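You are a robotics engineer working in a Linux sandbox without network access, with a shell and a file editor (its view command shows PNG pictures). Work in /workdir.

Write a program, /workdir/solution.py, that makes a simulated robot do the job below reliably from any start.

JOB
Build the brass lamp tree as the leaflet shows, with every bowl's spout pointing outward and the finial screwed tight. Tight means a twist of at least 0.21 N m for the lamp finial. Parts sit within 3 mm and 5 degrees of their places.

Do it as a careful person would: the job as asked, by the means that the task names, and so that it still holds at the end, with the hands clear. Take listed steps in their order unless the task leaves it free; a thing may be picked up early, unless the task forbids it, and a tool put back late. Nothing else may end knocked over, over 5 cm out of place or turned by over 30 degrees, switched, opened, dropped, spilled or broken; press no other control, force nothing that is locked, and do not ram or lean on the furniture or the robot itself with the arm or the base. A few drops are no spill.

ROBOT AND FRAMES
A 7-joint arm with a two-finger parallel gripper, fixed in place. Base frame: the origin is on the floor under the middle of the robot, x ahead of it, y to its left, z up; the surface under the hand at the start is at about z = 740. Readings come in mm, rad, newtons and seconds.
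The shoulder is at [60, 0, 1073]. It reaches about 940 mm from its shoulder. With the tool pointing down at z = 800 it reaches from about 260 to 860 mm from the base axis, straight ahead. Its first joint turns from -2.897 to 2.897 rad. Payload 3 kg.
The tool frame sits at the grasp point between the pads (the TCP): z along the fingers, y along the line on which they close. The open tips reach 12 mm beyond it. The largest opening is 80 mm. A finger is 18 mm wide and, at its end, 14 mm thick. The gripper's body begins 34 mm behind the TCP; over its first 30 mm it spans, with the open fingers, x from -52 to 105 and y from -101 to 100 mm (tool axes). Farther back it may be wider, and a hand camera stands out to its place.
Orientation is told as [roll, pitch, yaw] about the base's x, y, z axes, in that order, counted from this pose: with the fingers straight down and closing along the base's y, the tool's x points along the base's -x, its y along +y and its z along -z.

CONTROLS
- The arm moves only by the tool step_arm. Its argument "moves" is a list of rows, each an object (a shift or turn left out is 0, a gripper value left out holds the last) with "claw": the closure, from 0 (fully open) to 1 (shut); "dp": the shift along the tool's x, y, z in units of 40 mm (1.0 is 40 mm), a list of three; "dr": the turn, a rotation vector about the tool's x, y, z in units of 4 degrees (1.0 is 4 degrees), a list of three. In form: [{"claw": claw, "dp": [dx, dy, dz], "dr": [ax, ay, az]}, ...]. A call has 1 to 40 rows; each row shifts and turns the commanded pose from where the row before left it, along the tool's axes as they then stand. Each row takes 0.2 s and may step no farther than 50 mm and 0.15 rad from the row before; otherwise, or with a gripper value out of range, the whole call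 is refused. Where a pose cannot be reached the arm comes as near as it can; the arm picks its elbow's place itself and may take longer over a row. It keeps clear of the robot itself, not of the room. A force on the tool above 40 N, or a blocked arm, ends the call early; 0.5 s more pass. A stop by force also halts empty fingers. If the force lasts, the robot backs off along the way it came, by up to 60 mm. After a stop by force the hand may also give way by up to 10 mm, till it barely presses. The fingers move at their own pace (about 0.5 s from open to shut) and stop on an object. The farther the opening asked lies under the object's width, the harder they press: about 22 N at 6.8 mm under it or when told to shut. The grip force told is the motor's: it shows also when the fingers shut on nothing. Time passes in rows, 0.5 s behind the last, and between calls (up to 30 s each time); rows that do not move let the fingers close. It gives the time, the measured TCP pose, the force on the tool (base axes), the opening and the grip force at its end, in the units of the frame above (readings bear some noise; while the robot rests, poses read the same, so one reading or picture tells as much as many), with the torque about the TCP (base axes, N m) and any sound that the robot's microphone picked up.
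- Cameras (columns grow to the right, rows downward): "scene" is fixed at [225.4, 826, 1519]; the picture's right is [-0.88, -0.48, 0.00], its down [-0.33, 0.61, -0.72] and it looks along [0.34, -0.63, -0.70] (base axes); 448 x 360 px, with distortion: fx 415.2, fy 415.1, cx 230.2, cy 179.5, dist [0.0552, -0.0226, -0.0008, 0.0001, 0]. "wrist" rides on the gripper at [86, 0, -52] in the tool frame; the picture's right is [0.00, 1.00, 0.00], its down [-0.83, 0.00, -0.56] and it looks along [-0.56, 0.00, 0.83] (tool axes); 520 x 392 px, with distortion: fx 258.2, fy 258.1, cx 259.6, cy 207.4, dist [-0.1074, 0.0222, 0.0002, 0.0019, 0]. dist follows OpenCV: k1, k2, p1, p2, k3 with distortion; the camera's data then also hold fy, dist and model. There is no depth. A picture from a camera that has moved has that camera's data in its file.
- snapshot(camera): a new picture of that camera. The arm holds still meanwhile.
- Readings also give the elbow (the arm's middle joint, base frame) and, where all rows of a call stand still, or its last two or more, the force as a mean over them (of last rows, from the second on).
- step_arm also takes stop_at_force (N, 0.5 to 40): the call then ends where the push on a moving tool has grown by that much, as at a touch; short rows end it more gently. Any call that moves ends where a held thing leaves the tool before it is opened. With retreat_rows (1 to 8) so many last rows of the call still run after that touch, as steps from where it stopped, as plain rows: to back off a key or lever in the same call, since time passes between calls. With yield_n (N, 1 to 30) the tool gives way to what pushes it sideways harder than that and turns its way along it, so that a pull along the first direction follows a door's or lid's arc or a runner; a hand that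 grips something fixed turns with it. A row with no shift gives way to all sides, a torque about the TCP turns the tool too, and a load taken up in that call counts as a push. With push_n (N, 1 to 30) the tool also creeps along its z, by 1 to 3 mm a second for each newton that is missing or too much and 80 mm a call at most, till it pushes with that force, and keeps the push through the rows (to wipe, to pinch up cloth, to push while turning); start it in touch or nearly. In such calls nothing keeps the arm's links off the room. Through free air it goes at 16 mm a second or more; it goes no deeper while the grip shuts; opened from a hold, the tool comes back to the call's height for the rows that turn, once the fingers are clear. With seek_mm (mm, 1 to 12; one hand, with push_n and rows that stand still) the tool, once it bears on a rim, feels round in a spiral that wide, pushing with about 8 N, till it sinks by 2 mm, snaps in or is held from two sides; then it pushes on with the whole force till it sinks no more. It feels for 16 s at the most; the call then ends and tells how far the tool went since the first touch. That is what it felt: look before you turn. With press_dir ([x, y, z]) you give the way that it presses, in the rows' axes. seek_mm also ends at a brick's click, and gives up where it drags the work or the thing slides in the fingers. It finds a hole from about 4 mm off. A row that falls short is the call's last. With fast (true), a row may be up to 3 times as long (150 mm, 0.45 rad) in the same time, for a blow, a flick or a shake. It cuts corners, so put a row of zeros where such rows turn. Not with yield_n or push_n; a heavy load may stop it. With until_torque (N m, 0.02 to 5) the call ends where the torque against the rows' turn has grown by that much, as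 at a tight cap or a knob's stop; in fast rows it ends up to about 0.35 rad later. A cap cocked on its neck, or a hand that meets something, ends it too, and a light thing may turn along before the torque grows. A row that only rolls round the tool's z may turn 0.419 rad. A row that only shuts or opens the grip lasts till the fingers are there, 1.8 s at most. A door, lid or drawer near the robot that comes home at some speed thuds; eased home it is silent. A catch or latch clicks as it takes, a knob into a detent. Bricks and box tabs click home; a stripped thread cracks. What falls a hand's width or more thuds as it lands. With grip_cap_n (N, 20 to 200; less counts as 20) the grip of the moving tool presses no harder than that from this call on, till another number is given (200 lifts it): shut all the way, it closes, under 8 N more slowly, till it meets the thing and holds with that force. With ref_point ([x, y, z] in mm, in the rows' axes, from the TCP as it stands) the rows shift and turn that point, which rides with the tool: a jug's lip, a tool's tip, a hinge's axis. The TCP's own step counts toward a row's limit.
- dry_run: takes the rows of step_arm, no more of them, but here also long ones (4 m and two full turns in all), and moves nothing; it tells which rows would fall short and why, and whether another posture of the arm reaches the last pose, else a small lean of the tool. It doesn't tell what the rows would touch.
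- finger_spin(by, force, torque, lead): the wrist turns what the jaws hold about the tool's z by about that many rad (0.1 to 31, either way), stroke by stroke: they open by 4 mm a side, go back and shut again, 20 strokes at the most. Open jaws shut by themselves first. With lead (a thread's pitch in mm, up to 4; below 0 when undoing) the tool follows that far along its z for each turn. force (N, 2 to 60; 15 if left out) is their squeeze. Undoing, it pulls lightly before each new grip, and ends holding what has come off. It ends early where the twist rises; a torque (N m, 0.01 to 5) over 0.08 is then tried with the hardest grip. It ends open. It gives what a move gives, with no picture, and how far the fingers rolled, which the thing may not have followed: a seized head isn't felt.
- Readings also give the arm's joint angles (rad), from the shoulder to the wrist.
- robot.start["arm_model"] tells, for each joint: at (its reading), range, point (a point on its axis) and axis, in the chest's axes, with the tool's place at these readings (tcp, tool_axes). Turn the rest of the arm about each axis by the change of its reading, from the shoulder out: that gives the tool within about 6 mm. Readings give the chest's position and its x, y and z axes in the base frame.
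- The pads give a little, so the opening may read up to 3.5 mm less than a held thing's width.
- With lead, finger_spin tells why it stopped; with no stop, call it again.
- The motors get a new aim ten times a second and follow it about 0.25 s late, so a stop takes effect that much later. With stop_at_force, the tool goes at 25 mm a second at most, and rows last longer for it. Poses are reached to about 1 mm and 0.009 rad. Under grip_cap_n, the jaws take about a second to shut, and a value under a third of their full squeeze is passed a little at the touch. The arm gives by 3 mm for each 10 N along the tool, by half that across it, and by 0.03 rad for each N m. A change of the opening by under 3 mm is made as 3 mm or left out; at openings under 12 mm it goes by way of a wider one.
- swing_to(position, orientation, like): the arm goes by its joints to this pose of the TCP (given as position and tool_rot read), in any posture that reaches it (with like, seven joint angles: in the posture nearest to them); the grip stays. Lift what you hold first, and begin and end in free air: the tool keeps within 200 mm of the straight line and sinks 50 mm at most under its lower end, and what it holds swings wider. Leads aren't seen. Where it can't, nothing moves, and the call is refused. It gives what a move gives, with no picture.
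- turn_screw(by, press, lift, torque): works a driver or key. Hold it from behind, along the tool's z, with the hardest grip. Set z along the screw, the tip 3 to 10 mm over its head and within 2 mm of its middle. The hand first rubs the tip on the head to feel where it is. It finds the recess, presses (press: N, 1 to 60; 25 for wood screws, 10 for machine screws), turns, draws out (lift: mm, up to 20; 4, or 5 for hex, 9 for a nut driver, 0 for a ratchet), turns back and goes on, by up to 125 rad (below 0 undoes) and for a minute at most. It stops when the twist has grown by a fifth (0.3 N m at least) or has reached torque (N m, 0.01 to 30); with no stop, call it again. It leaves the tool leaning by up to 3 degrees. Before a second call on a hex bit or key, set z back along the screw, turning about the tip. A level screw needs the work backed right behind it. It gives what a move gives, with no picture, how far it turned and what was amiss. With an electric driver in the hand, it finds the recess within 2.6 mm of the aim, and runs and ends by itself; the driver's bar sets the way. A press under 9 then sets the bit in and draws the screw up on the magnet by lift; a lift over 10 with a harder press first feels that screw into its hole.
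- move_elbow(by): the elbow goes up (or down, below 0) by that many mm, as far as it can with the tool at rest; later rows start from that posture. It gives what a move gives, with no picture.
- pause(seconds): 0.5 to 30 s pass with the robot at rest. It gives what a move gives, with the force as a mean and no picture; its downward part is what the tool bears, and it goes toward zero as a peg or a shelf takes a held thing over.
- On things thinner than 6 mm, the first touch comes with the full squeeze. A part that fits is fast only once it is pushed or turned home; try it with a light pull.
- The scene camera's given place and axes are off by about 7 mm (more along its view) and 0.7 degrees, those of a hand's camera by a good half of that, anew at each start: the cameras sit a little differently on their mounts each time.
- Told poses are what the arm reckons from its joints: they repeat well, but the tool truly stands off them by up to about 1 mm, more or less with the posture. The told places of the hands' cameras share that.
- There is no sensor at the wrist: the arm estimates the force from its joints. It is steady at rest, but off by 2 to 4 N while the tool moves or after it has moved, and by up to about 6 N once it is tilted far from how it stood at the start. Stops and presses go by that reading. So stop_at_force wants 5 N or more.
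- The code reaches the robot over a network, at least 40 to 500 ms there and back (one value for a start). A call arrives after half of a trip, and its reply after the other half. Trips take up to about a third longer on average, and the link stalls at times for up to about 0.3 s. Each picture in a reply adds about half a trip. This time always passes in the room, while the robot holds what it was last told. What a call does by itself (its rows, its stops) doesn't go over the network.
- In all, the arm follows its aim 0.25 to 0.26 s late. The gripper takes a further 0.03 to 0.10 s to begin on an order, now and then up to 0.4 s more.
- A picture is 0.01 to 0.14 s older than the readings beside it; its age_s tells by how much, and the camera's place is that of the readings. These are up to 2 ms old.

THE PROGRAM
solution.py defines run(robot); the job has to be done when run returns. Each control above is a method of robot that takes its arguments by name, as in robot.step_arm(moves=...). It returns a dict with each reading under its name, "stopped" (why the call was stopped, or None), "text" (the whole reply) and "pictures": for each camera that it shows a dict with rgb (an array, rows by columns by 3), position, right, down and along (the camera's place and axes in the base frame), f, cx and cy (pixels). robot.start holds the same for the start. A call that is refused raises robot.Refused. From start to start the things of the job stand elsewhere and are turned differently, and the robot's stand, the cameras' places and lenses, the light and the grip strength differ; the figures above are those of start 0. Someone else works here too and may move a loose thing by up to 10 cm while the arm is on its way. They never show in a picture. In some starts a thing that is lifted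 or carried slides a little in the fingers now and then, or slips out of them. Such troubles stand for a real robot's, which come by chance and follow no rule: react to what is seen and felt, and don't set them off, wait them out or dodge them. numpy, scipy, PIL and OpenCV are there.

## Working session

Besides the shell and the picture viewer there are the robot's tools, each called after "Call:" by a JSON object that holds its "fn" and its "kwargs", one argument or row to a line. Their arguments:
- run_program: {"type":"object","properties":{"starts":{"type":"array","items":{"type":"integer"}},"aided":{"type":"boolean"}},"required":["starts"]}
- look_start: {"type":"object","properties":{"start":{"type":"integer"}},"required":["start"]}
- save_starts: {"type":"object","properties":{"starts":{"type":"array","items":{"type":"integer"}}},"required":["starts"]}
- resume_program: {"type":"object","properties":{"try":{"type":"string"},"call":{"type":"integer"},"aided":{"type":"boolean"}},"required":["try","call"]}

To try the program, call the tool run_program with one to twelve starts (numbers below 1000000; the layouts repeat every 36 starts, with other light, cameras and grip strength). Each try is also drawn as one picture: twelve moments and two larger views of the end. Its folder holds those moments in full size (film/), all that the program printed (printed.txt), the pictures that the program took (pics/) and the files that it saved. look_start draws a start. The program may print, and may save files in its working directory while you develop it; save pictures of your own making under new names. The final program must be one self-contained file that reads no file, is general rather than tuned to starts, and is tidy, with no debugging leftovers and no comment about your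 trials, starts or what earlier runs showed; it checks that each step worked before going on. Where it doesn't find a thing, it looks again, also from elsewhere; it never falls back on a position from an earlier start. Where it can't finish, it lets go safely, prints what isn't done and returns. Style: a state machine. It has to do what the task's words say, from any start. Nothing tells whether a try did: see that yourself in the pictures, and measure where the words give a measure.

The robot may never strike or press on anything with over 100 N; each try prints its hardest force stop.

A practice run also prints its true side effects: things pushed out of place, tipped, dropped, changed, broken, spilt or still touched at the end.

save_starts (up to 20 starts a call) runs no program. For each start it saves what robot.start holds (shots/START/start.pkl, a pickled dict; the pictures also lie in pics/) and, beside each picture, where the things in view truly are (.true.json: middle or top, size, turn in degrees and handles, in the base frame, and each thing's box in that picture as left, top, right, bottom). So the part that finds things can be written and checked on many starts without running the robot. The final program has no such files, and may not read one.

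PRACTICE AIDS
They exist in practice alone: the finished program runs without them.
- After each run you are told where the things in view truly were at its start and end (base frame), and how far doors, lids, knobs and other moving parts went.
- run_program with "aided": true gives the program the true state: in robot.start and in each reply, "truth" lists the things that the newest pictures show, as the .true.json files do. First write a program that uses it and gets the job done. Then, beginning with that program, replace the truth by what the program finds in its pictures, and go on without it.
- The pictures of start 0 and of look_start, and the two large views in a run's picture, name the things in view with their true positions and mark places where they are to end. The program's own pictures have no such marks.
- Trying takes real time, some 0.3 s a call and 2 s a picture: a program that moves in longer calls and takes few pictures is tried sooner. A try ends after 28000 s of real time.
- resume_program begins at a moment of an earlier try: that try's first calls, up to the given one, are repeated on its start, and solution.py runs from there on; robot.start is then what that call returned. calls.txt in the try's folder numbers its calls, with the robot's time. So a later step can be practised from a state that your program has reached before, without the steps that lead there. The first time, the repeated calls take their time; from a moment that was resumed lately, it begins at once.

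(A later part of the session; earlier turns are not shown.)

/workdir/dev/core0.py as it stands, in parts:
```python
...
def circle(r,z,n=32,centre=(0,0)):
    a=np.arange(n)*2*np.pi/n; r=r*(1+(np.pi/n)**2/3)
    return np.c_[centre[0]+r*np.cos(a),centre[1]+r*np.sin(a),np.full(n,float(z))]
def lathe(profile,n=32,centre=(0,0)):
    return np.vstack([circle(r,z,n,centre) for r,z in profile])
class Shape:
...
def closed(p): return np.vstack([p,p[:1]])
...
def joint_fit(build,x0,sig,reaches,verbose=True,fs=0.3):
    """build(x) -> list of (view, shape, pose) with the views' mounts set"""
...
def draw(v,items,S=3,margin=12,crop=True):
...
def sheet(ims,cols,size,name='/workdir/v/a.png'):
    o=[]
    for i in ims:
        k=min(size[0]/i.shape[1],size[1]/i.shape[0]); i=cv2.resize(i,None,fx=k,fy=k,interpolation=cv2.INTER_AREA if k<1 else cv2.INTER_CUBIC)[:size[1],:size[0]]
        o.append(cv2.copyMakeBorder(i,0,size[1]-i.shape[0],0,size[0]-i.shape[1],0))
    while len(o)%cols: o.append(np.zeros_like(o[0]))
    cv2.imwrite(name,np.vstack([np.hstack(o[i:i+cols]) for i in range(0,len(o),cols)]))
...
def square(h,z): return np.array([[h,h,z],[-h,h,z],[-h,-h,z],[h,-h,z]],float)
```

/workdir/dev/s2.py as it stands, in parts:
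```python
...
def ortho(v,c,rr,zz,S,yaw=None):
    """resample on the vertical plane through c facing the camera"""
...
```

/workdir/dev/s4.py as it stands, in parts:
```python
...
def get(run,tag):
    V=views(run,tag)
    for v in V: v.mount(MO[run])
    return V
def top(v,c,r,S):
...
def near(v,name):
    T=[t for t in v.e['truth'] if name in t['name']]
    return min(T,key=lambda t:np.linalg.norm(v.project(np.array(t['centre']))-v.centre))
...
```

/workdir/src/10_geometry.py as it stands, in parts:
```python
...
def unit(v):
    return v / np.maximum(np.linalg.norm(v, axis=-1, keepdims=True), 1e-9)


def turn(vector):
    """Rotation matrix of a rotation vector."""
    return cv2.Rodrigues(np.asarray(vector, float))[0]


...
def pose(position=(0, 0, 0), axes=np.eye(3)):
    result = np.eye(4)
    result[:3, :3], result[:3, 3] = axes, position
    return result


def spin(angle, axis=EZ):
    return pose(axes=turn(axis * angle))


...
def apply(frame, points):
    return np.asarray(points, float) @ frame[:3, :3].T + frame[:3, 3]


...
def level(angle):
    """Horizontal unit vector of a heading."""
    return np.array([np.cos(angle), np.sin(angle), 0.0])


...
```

View /workdir/v/a.png

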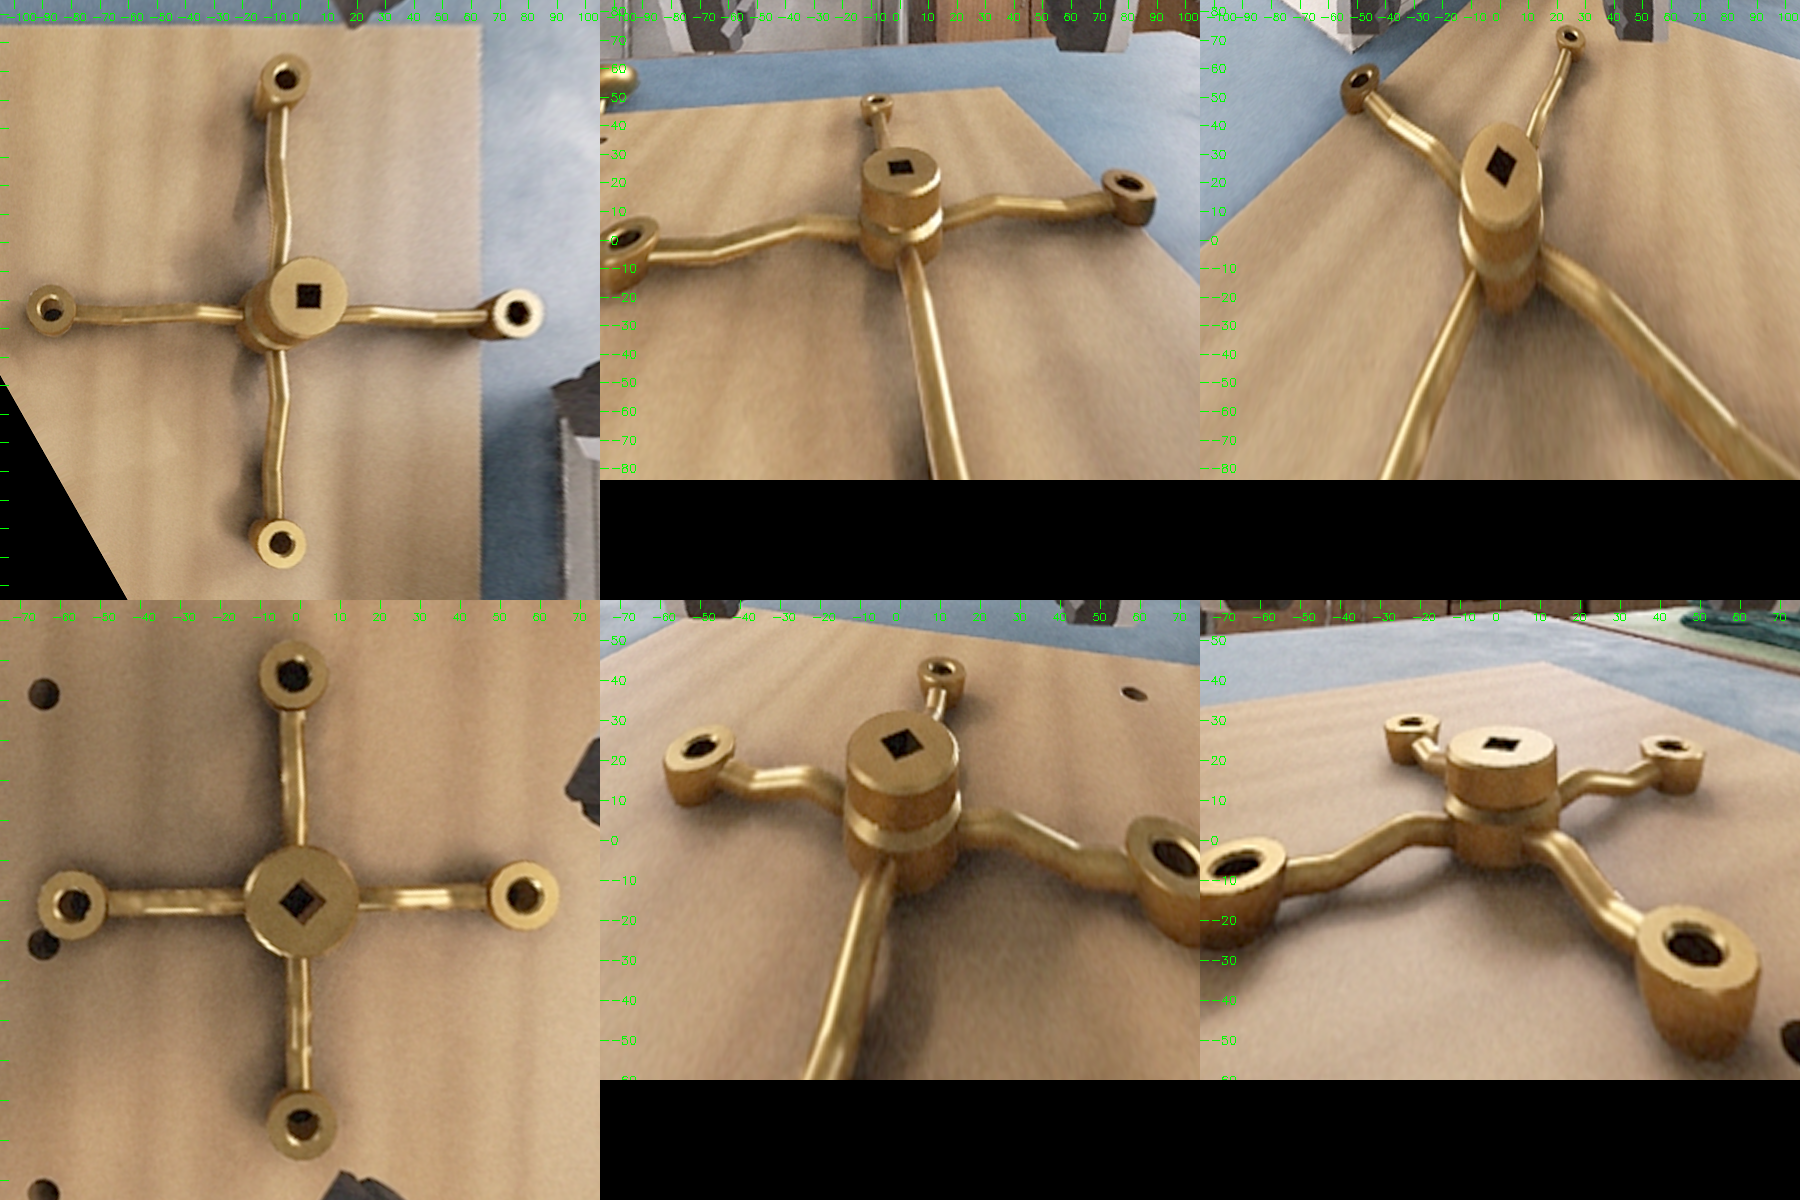

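```bash
cd /workdir/dev; cat > f3.py <<'E'
from s4 import *
from functools import lru_cache
def tube(a,b,r,n=12):
    a,b=np.array(a,float),np.array(b,float); d=unit(b-a); u=unit(np.cross(d,EY)); w=np.cross(d,u); t=np.arange(n)[:,None]*2*np.pi/n
    ring=r*(1+(np.pi/n)**2/3)*(np.cos(t)*u+np.sin(t)*w); return np.vstack([a+ring,b+ring])
@lru_cache(64)
def cross(p,sq):
    L,H,rh,zt,rt,zb,rb,ra,hs,rc,z0,r1,z1,r2,z2,z3=p
    pieces=[lathe([(rh,0),(rh,H-0.5),(rh-0.5,H)],24)]; lines=[(closed(circle(rh-0.3,H)),EZ),(closed(apply(spin(sq*DEG),square(hs,H))),EZ)]
    path=[(12,0,z0),(r1,0,z1),(r2,0,z2),(L-7,0,z3)]
    for k in range(4):
        S=spin(k*np.pi/2)
        pieces+=[apply(S,tube(a,b,ra)) for a,b in zip(path,path[1:])]+[apply(S,lathe([(rb,zb),(rt,zt-2),(rt,zt)],20,(L,0)))]
        lines+=[(apply(S,closed(circle(rt,zt,20,(L,0)))),EZ),(apply(S,closed(circle(rc,zt-1,16,(L,0)))),EZ)]
    return Shape(pieces,lines)
ims=[]
for tag,p0,sq in (('wide',[88,26,14,14,9,2,7,3.5,4.3,4,6,36,9,62,6,8],0),('narrow',[60,24,14,14,9,2,7,3.5,4.3,4,6,25,9,42,6,8],45)):
    V=get('009_start10',tag); t=near(V[0],tag); n=len(p0)
    def build(x):
        T=pose(x[n:n+3],turn(EZ*x[n+3]*DEG)); sh=cross(tuple(x[:n]),sq)
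        return [(v,sh,T) for v in V]
    x0=np.r_[p0,t['centre'][:2],755.8,t['yaw']]
    x=joint_fit(build,x0,[1e-3]*n+[3,3,0.1,2],[6,4,3])
    sig=[1,1,1,3,1,3,2,1,1,1,3,6,3,6,3,3]+[3,3,0.2,2]
    for k in range(2): x=joint_fit(build,x,sig,[4,3,3,2,2,1.5,1.5])
    print(dict(zip('L,H,rh,zt,rt,zb,rb,ra,hs,rc,z0,r1,z1,r2,z2,z3'.split(','),x[:n].round(2).tolist())),x[n:].round(2))
    ims+=[draw(v,[(sh,T)],S=4) for v,sh,T in build(x)[1:5:2]]
sheet(ims,2,(900,600))
E
python f3.py
```

```text
n 3052 median 0.637 strong 0.94
n 3044 median 0.304 strong 0.91
n 3066 median 0.31 strong 0.91
{'L': 88.04, 'H': 26.77, 'rh': 13.29, 'zt': 12.82, 'rt': 8.98, 'zb': 1.51, 'rb': 7.55, 'ra': 3.16, 'hs': 4.14, 'rc': 4.16, 'z0': 5.76, 'r1': 33.69, 'z1': 9.73, 'r2': 61.65, 'z2': 4.62, 'z3': 6.58} [656.79 332.58 755.2   -0.6 ]
n 3724 median 0.653 strong 0.89
n 3742 median 0.324 strong 0.85
n 3742 median 0.318 strong 0.85
{'L': 60.05, 'H': 25.3, 'rh': 13.33, 'zt': 13.28, 'rt': 8.97, 'zb': 1.98, 'rb': 7.66, 'ra': 2.98, 'hs': 4.15, 'rc': 4.17, 'z0': 6.32, 'r1': 25.64, 'z1': 9.85, 'r2': 41.06, 'z2': 5.25, 'z3': 7.03} [ 586.97 -308.15  754.75  -88.81]
```

View /workdir/v/a.png

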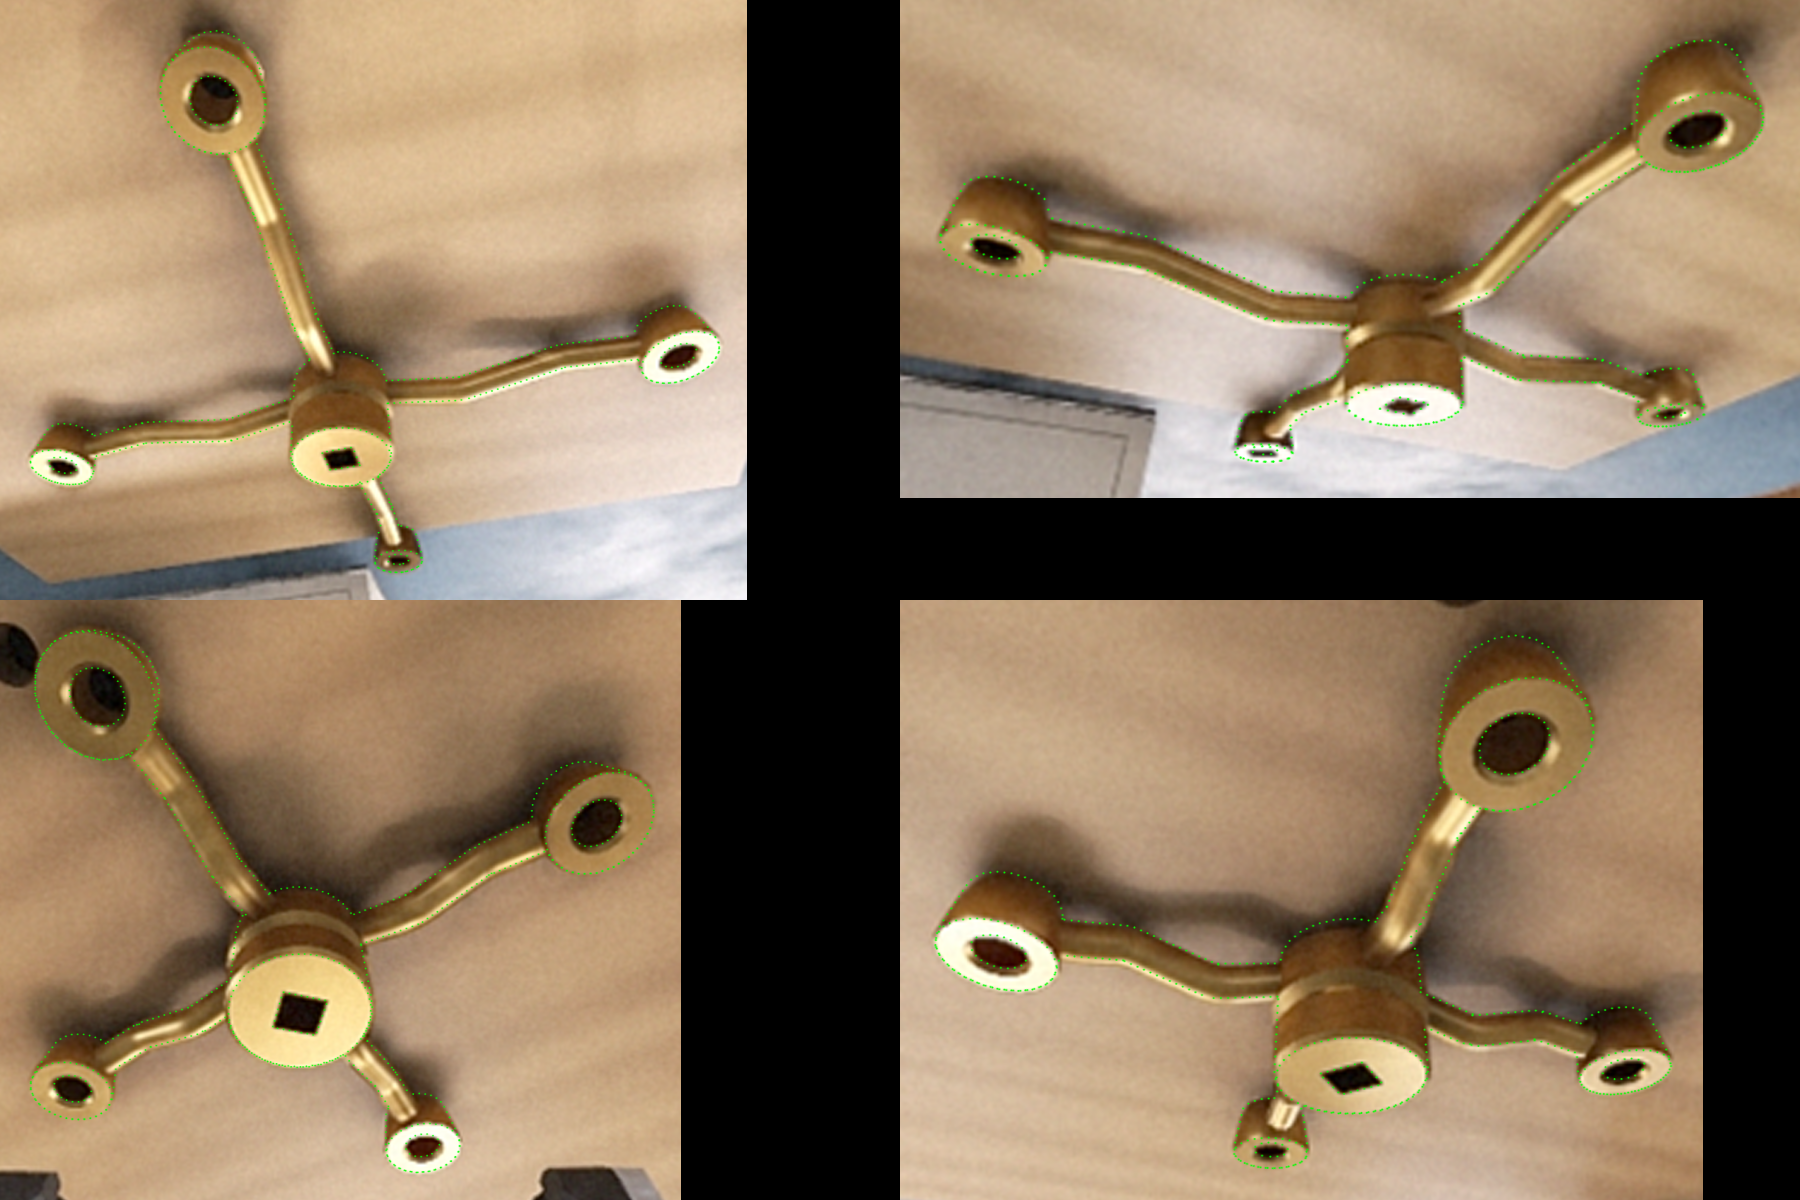

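```bash
cd /workdir/dev; cat > f4.py <<'E'
from s4 import *
from functools import lru_cache
def tube(a,b,r,n=12):
    a,b=np.array(a,float),np.array(b,float); d=unit(b-a); u=unit(np.cross(d,EY)); w=np.cross(d,u); t=np.arange(n)[:,None]*2*np.pi/n
    ring=r*(1+(np.pi/n)**2/3)*(np.cos(t)*u+np.sin(t)*w); return np.vstack([a+ring,b+ring])
NM='R,r0,r1,r2,r3,r4,zr,s,sg,pw,dz,rp,rpe,wx,wz,wr,fr,fz,ri,kx,kz'.split(',')
@lru_cache(64)
def bowl(p):
    R,r0,r1,r2,r3,r4,zr,s,sg,pw,dz,rp,rpe,wx,wz,wr,fr,fz,ri,kx,kz=p
    prof=np.array([(r0,10),(r1,12),(r2,15),(r3,19),(R,24),(r4,zr)])
    def mer(t):
        g=np.exp(-(t/sg)**2)*((prof[:,1]-10)/17)**pw; r=prof[:,0]+s*g
        return np.c_[r*np.cos(t*DEG),r*np.sin(t*DEG),prof[:,1]+dz*g]
    pieces=[lathe(prof),lathe([(rpe,0),(rp,2),(rp,11)],16),tube((kx,0,kz),(wx,0,wz),wr,8)]
    for ts in ([-12,-6,0,6,12],[12,20],[20,30],[30,45],[-12,-20],[-20,-30],[-30,-45]):
        pieces.append(np.vstack([mer(t) for t in ts]+[[(0,0,12),(0,0,26)]]))
    a=np.arange(50,311,13)*DEG
    lines=[(np.c_[ri*np.cos(a),ri*np.sin(a),np.full(len(a),27.)],EZ)]
    return Shape(pieces,lines)
if __name__=='__main__':
  ims=[]
  for tag,R,s in (('brass',21,8),('copper',17.5,7)):
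    V=get('009_start10',tag); t=near(V[0],tag)
    p0=[R,0.4*R,0.65*R,0.85*R,0.96*R,R-0.6,27,s,18,1.3,0.5,3.9,3,R+s,29,1.4,17,17,R-1.8,R-4,19]; n=len(p0)
    def build(x):
        T=pose(x[n:n+3],turn(EZ*x[n+3]*DEG)); sh=bowl(tuple(x[:n]))
        return [(v,sh,T) for v in V]
    yaw=t['yaw']-90
    x0=np.r_[p0,(np.array(t['centre'])-level(yaw*DEG)*s/2)[:2],739.8,yaw]
    x=joint_fit(build,x0,[1e-3]*n+[3,3,0.1,2],[6,4,3])
    sig=[.5,2,2,2,1,1,0.3,1,4,0.4,1,0.5,0.5,2,2,0.3,2,2,1,0.1,0.1]+[3,3,0.2,2]
    for k in range(2): x=joint_fit(build,x,sig,[4,3,3,2,2,1.5,1.5])
    print(dict(zip(NM,x[:n].round(2).tolist())),x[n:].round(2),yaw)
    ims+=[draw(v,[(sh,T)],S=5,margin=5) for v,sh,T in build(x)]
  V=get('009_start38','stem'); t=near(V[0],'stem'); print(t); c=np.array(t['centre'])
  ims+=[ortho(v,c*[1,1,0]+[0,0,t['foot_top_z'][0]],(-30,30),(-10,62),6) for v in V[1:]]
  V=get('009_start38','finial'); t=near(V[0],'finial'); print(t); c=np.array(t['centre'])
  ims+=[ortho(v,c*[1,1,0]+[0,0,t['foot_top_z'][0]],(-30,30),(-10,62),6) for v in V[1:]]
  sheet(ims,5,(380,430))
E
python f4.py
```

```text
n 684 median 0.598 strong 0.98
n 684 median 0.245 strong 0.97
n 682 median 0.237 strong 0.97
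{'R': 20.58, 'r0': 8.4, 'r1': 14.24, 'r2': 18.57, 'r3': 20.25, 'r4': 20.7, 'zr': 27.05, 's': 7.98, 'sg': 19.09, 'pw': 1.52, 'dz': -0.3, 'rp': 4.07, 'rpe': 2.46, 'wx': 27.65, 'wz': 28.12, 'wr': 1.4, 'fr': 17.0, 'fz': 17.0, 'ri': 19.6, 'kx': 17.0, 'kz': 19.01} [ 405.22  358.27  739.73 -224.24] -224.0
n 553 median 0.595 strong 0.98
n 555 median 0.195 strong 0.97
n 557 median 0.204 strong 0.97
{'R': 17.39, 'r0': 7.94, 'r1': 12.07, 'r2': 15.1, 'r3': 17.17, 'r4': 17.23, 'zr': 26.45, 's': 7.16, 'sg': 18.65, 'pw': 2.11, 'dz': 1.13, 'rp': 3.17, 'rpe': 2.38, 'wx': 22.94, 'wz': 28.18, 'wr': 1.34, 'fr': 17.0, 'fz': 17.0, 'ri': 16.03, 'kx': 13.5, 'kz': 19.0} [ 382.94 -129.95  740.01  -53.78] -53.0
{'name': 'lamp stem', 'centre': [466.0, -558.0, 781.0], 'size': [32.0, 32.0, 50.0], 'yaw': 74.0, 'tilt': 0, 'foot_top_z': [756.0, 806.0]}
{'name': 'lamp finial', 'centre': [495.0, -641.0, 782.0], 'size': [29.0, 29.0, 52.0], 'yaw': 43.0, 'tilt': 0, 'foot_top_z': [756.0, 808.0]}
```

View /workdir/v/a.png

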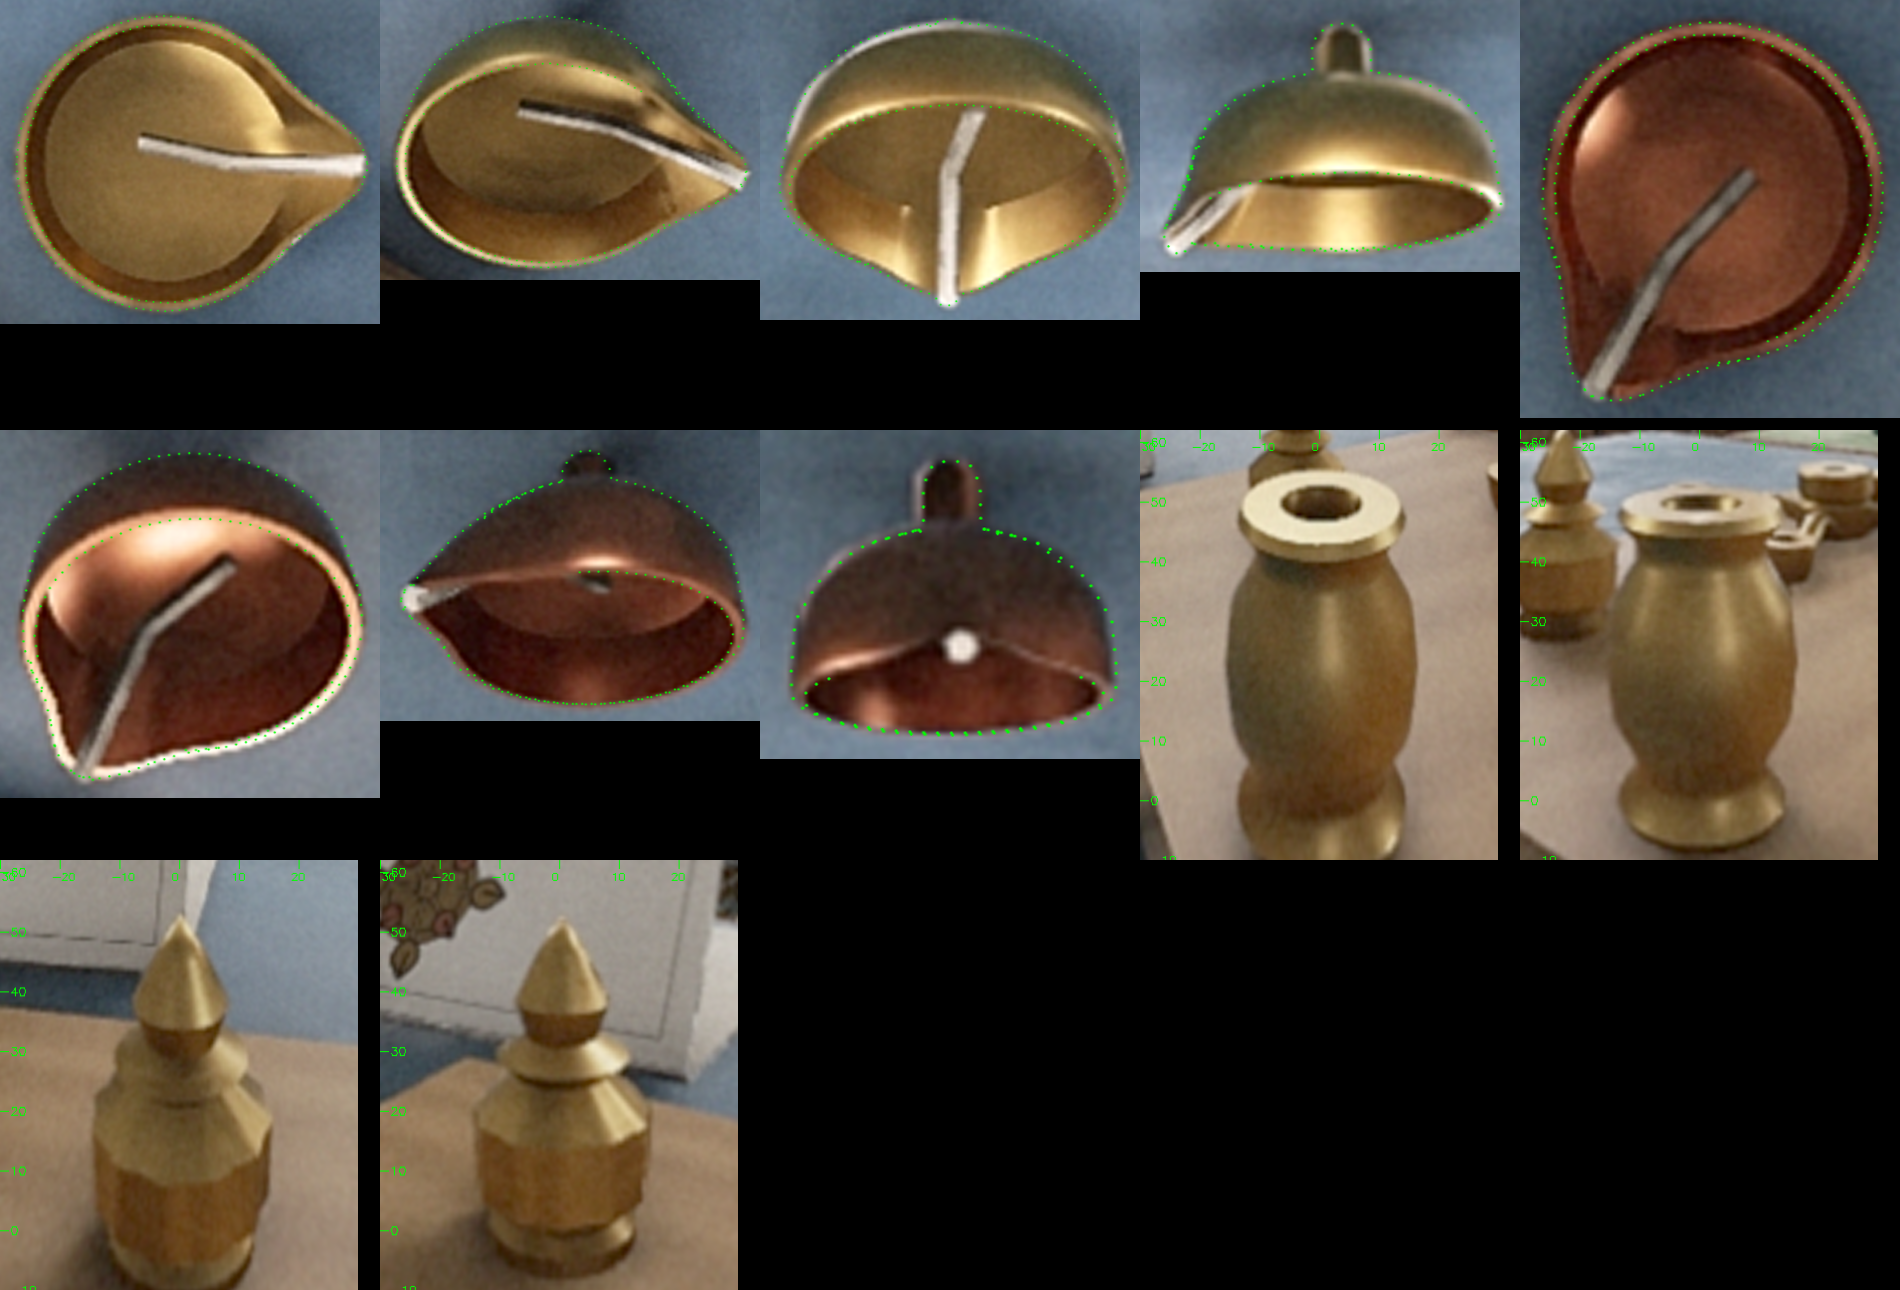

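```bash
cd /workdir/dev; cat > f5.py <<'E'
from s4 import *
from functools import lru_cache
@lru_cache(64)
def stem(p):
    r0,r1,z1,rn,zn,ra,R,rh=p[:8]; r0b,r1b,z1b,rnb,znb,rab=p[8:]
    return Shape([lathe([(r0b,0),(r1b,z1b),(rnb,znb)]),lathe([(rnb,znb),(rab,15),(R,25),(ra,35),(rn,50-zn)]),lathe([(rn,50-zn),(r1,50-z1),(r0,50)])],
      [(closed(circle(r0,50)),EZ),(closed(circle(rh,50)),EZ),(closed(circle(r0,0)),-EZ),(closed(circle(rh,0)),-EZ)])
@lru_cache(64)
def finial(p):
    r0,z0,rn,zn,R,za,zb,rc,zc,rd,zd,re,ze,rf,zf,rg=p
    return Shape([lathe([(r0,0),(r0,z0),(rn,zn)]),lathe([(rn,zn),(R,za),(R,zb),(rc,zc)]),lathe([(rc,zc),(rd,zd),(re,ze)],24),lathe([(re,ze),(rf,zf),(rg,46),(0.4,52)],20)])
ims=[]
V=get('009_start38','stem'); t=near(V[0],'stem')
p0=[12.5,13.8,1.5,10.5,6.5,14.8,16,6.2,12.5,13.8,1.5,10.5,6.5,14.8]; n=len(p0)
def build(x): return [(v,stem(tuple(x[:n])),pose(x[n:n+3])) for v in V]
x=joint_fit(build,np.r_[p0,t['centre'][:2],756],[1e-3]*n+[3,3,.3],[5,3])
for k in range(2): x=joint_fit(build,x,[1]*n+[3,3,.5],[3,2,2,1.5])
print(x.round(2)); ims+=[draw(v,[(sh,T)],S=5,margin=5) for v,sh,T in build(x)]
V=get('009_start38','finial'); t=near(V[0],'finial')
W=get('009_start7','finial'); print([near(w,'finial') for w in W[::4]]); t2=near(W[0],'finial')
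p0=[12.3,3,10.5,5,14.3,6.5,19,7,26,11,29,4.5,32,8,38,4.6]; n=len(p0)
def build(x): return [(v,finial(tuple(x[:n])),pose(x[n:n+3])) for v in V]
x=joint_fit(build,np.r_[p0,t['centre'][:2],756],[1e-3]*n+[3,3,.3],[5,3])
for k in range(2): x=joint_fit(build,x,[1]*n+[3,3,.5],[3,2,2,1.5])
print(x.round(2)); ims+=[draw(v,[(sh,T)],S=5,margin=5) for v,sh,T in build(x)]
ims+=[top(w,np.array(t2['centre']),35,6) for w in W]
sheet(ims,6,(320,430))
E
python f5.py
```

```text
n 492 median 0.563 strong 0.97
n 507 median 0.161 strong 0.97
n 506 median 0.159 strong 0.97
[  13.09   13.95    1.98   10.09    7.88   14.63   15.95    6.75   11.67   13.96    1.67    9.72    6.53   14.64  465.67 -557.63  756.07]
[{'name': 'lamp finial', 'centre': [669.0, -228.0, 768.0], 'size': [29.0, 29.0, 52.0], 'yaw': -41.0, 'tilt': 110, 'foot_top_z': [743.0, 793.0]}, {'name': 'lamp finial', 'centre': [669.0, -228.0, 768.0], 'size': [29.0, 29.0, 52.0], 'yaw': -41.0, 'tilt': 110, 'foot_top_z': [743.0, 793.0]}]
n 255 median 0.643 strong 0.91
n 255 median 0.34 strong 0.87
n 256 median 0.337 strong 0.88
[  12.39    3.     10.5     5.     14.7     9.21   20.33    7.75   27.15   11.07   29.65    5.35   31.64    7.97   38.4     4.37  495.2  -641.52  755.67]
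```

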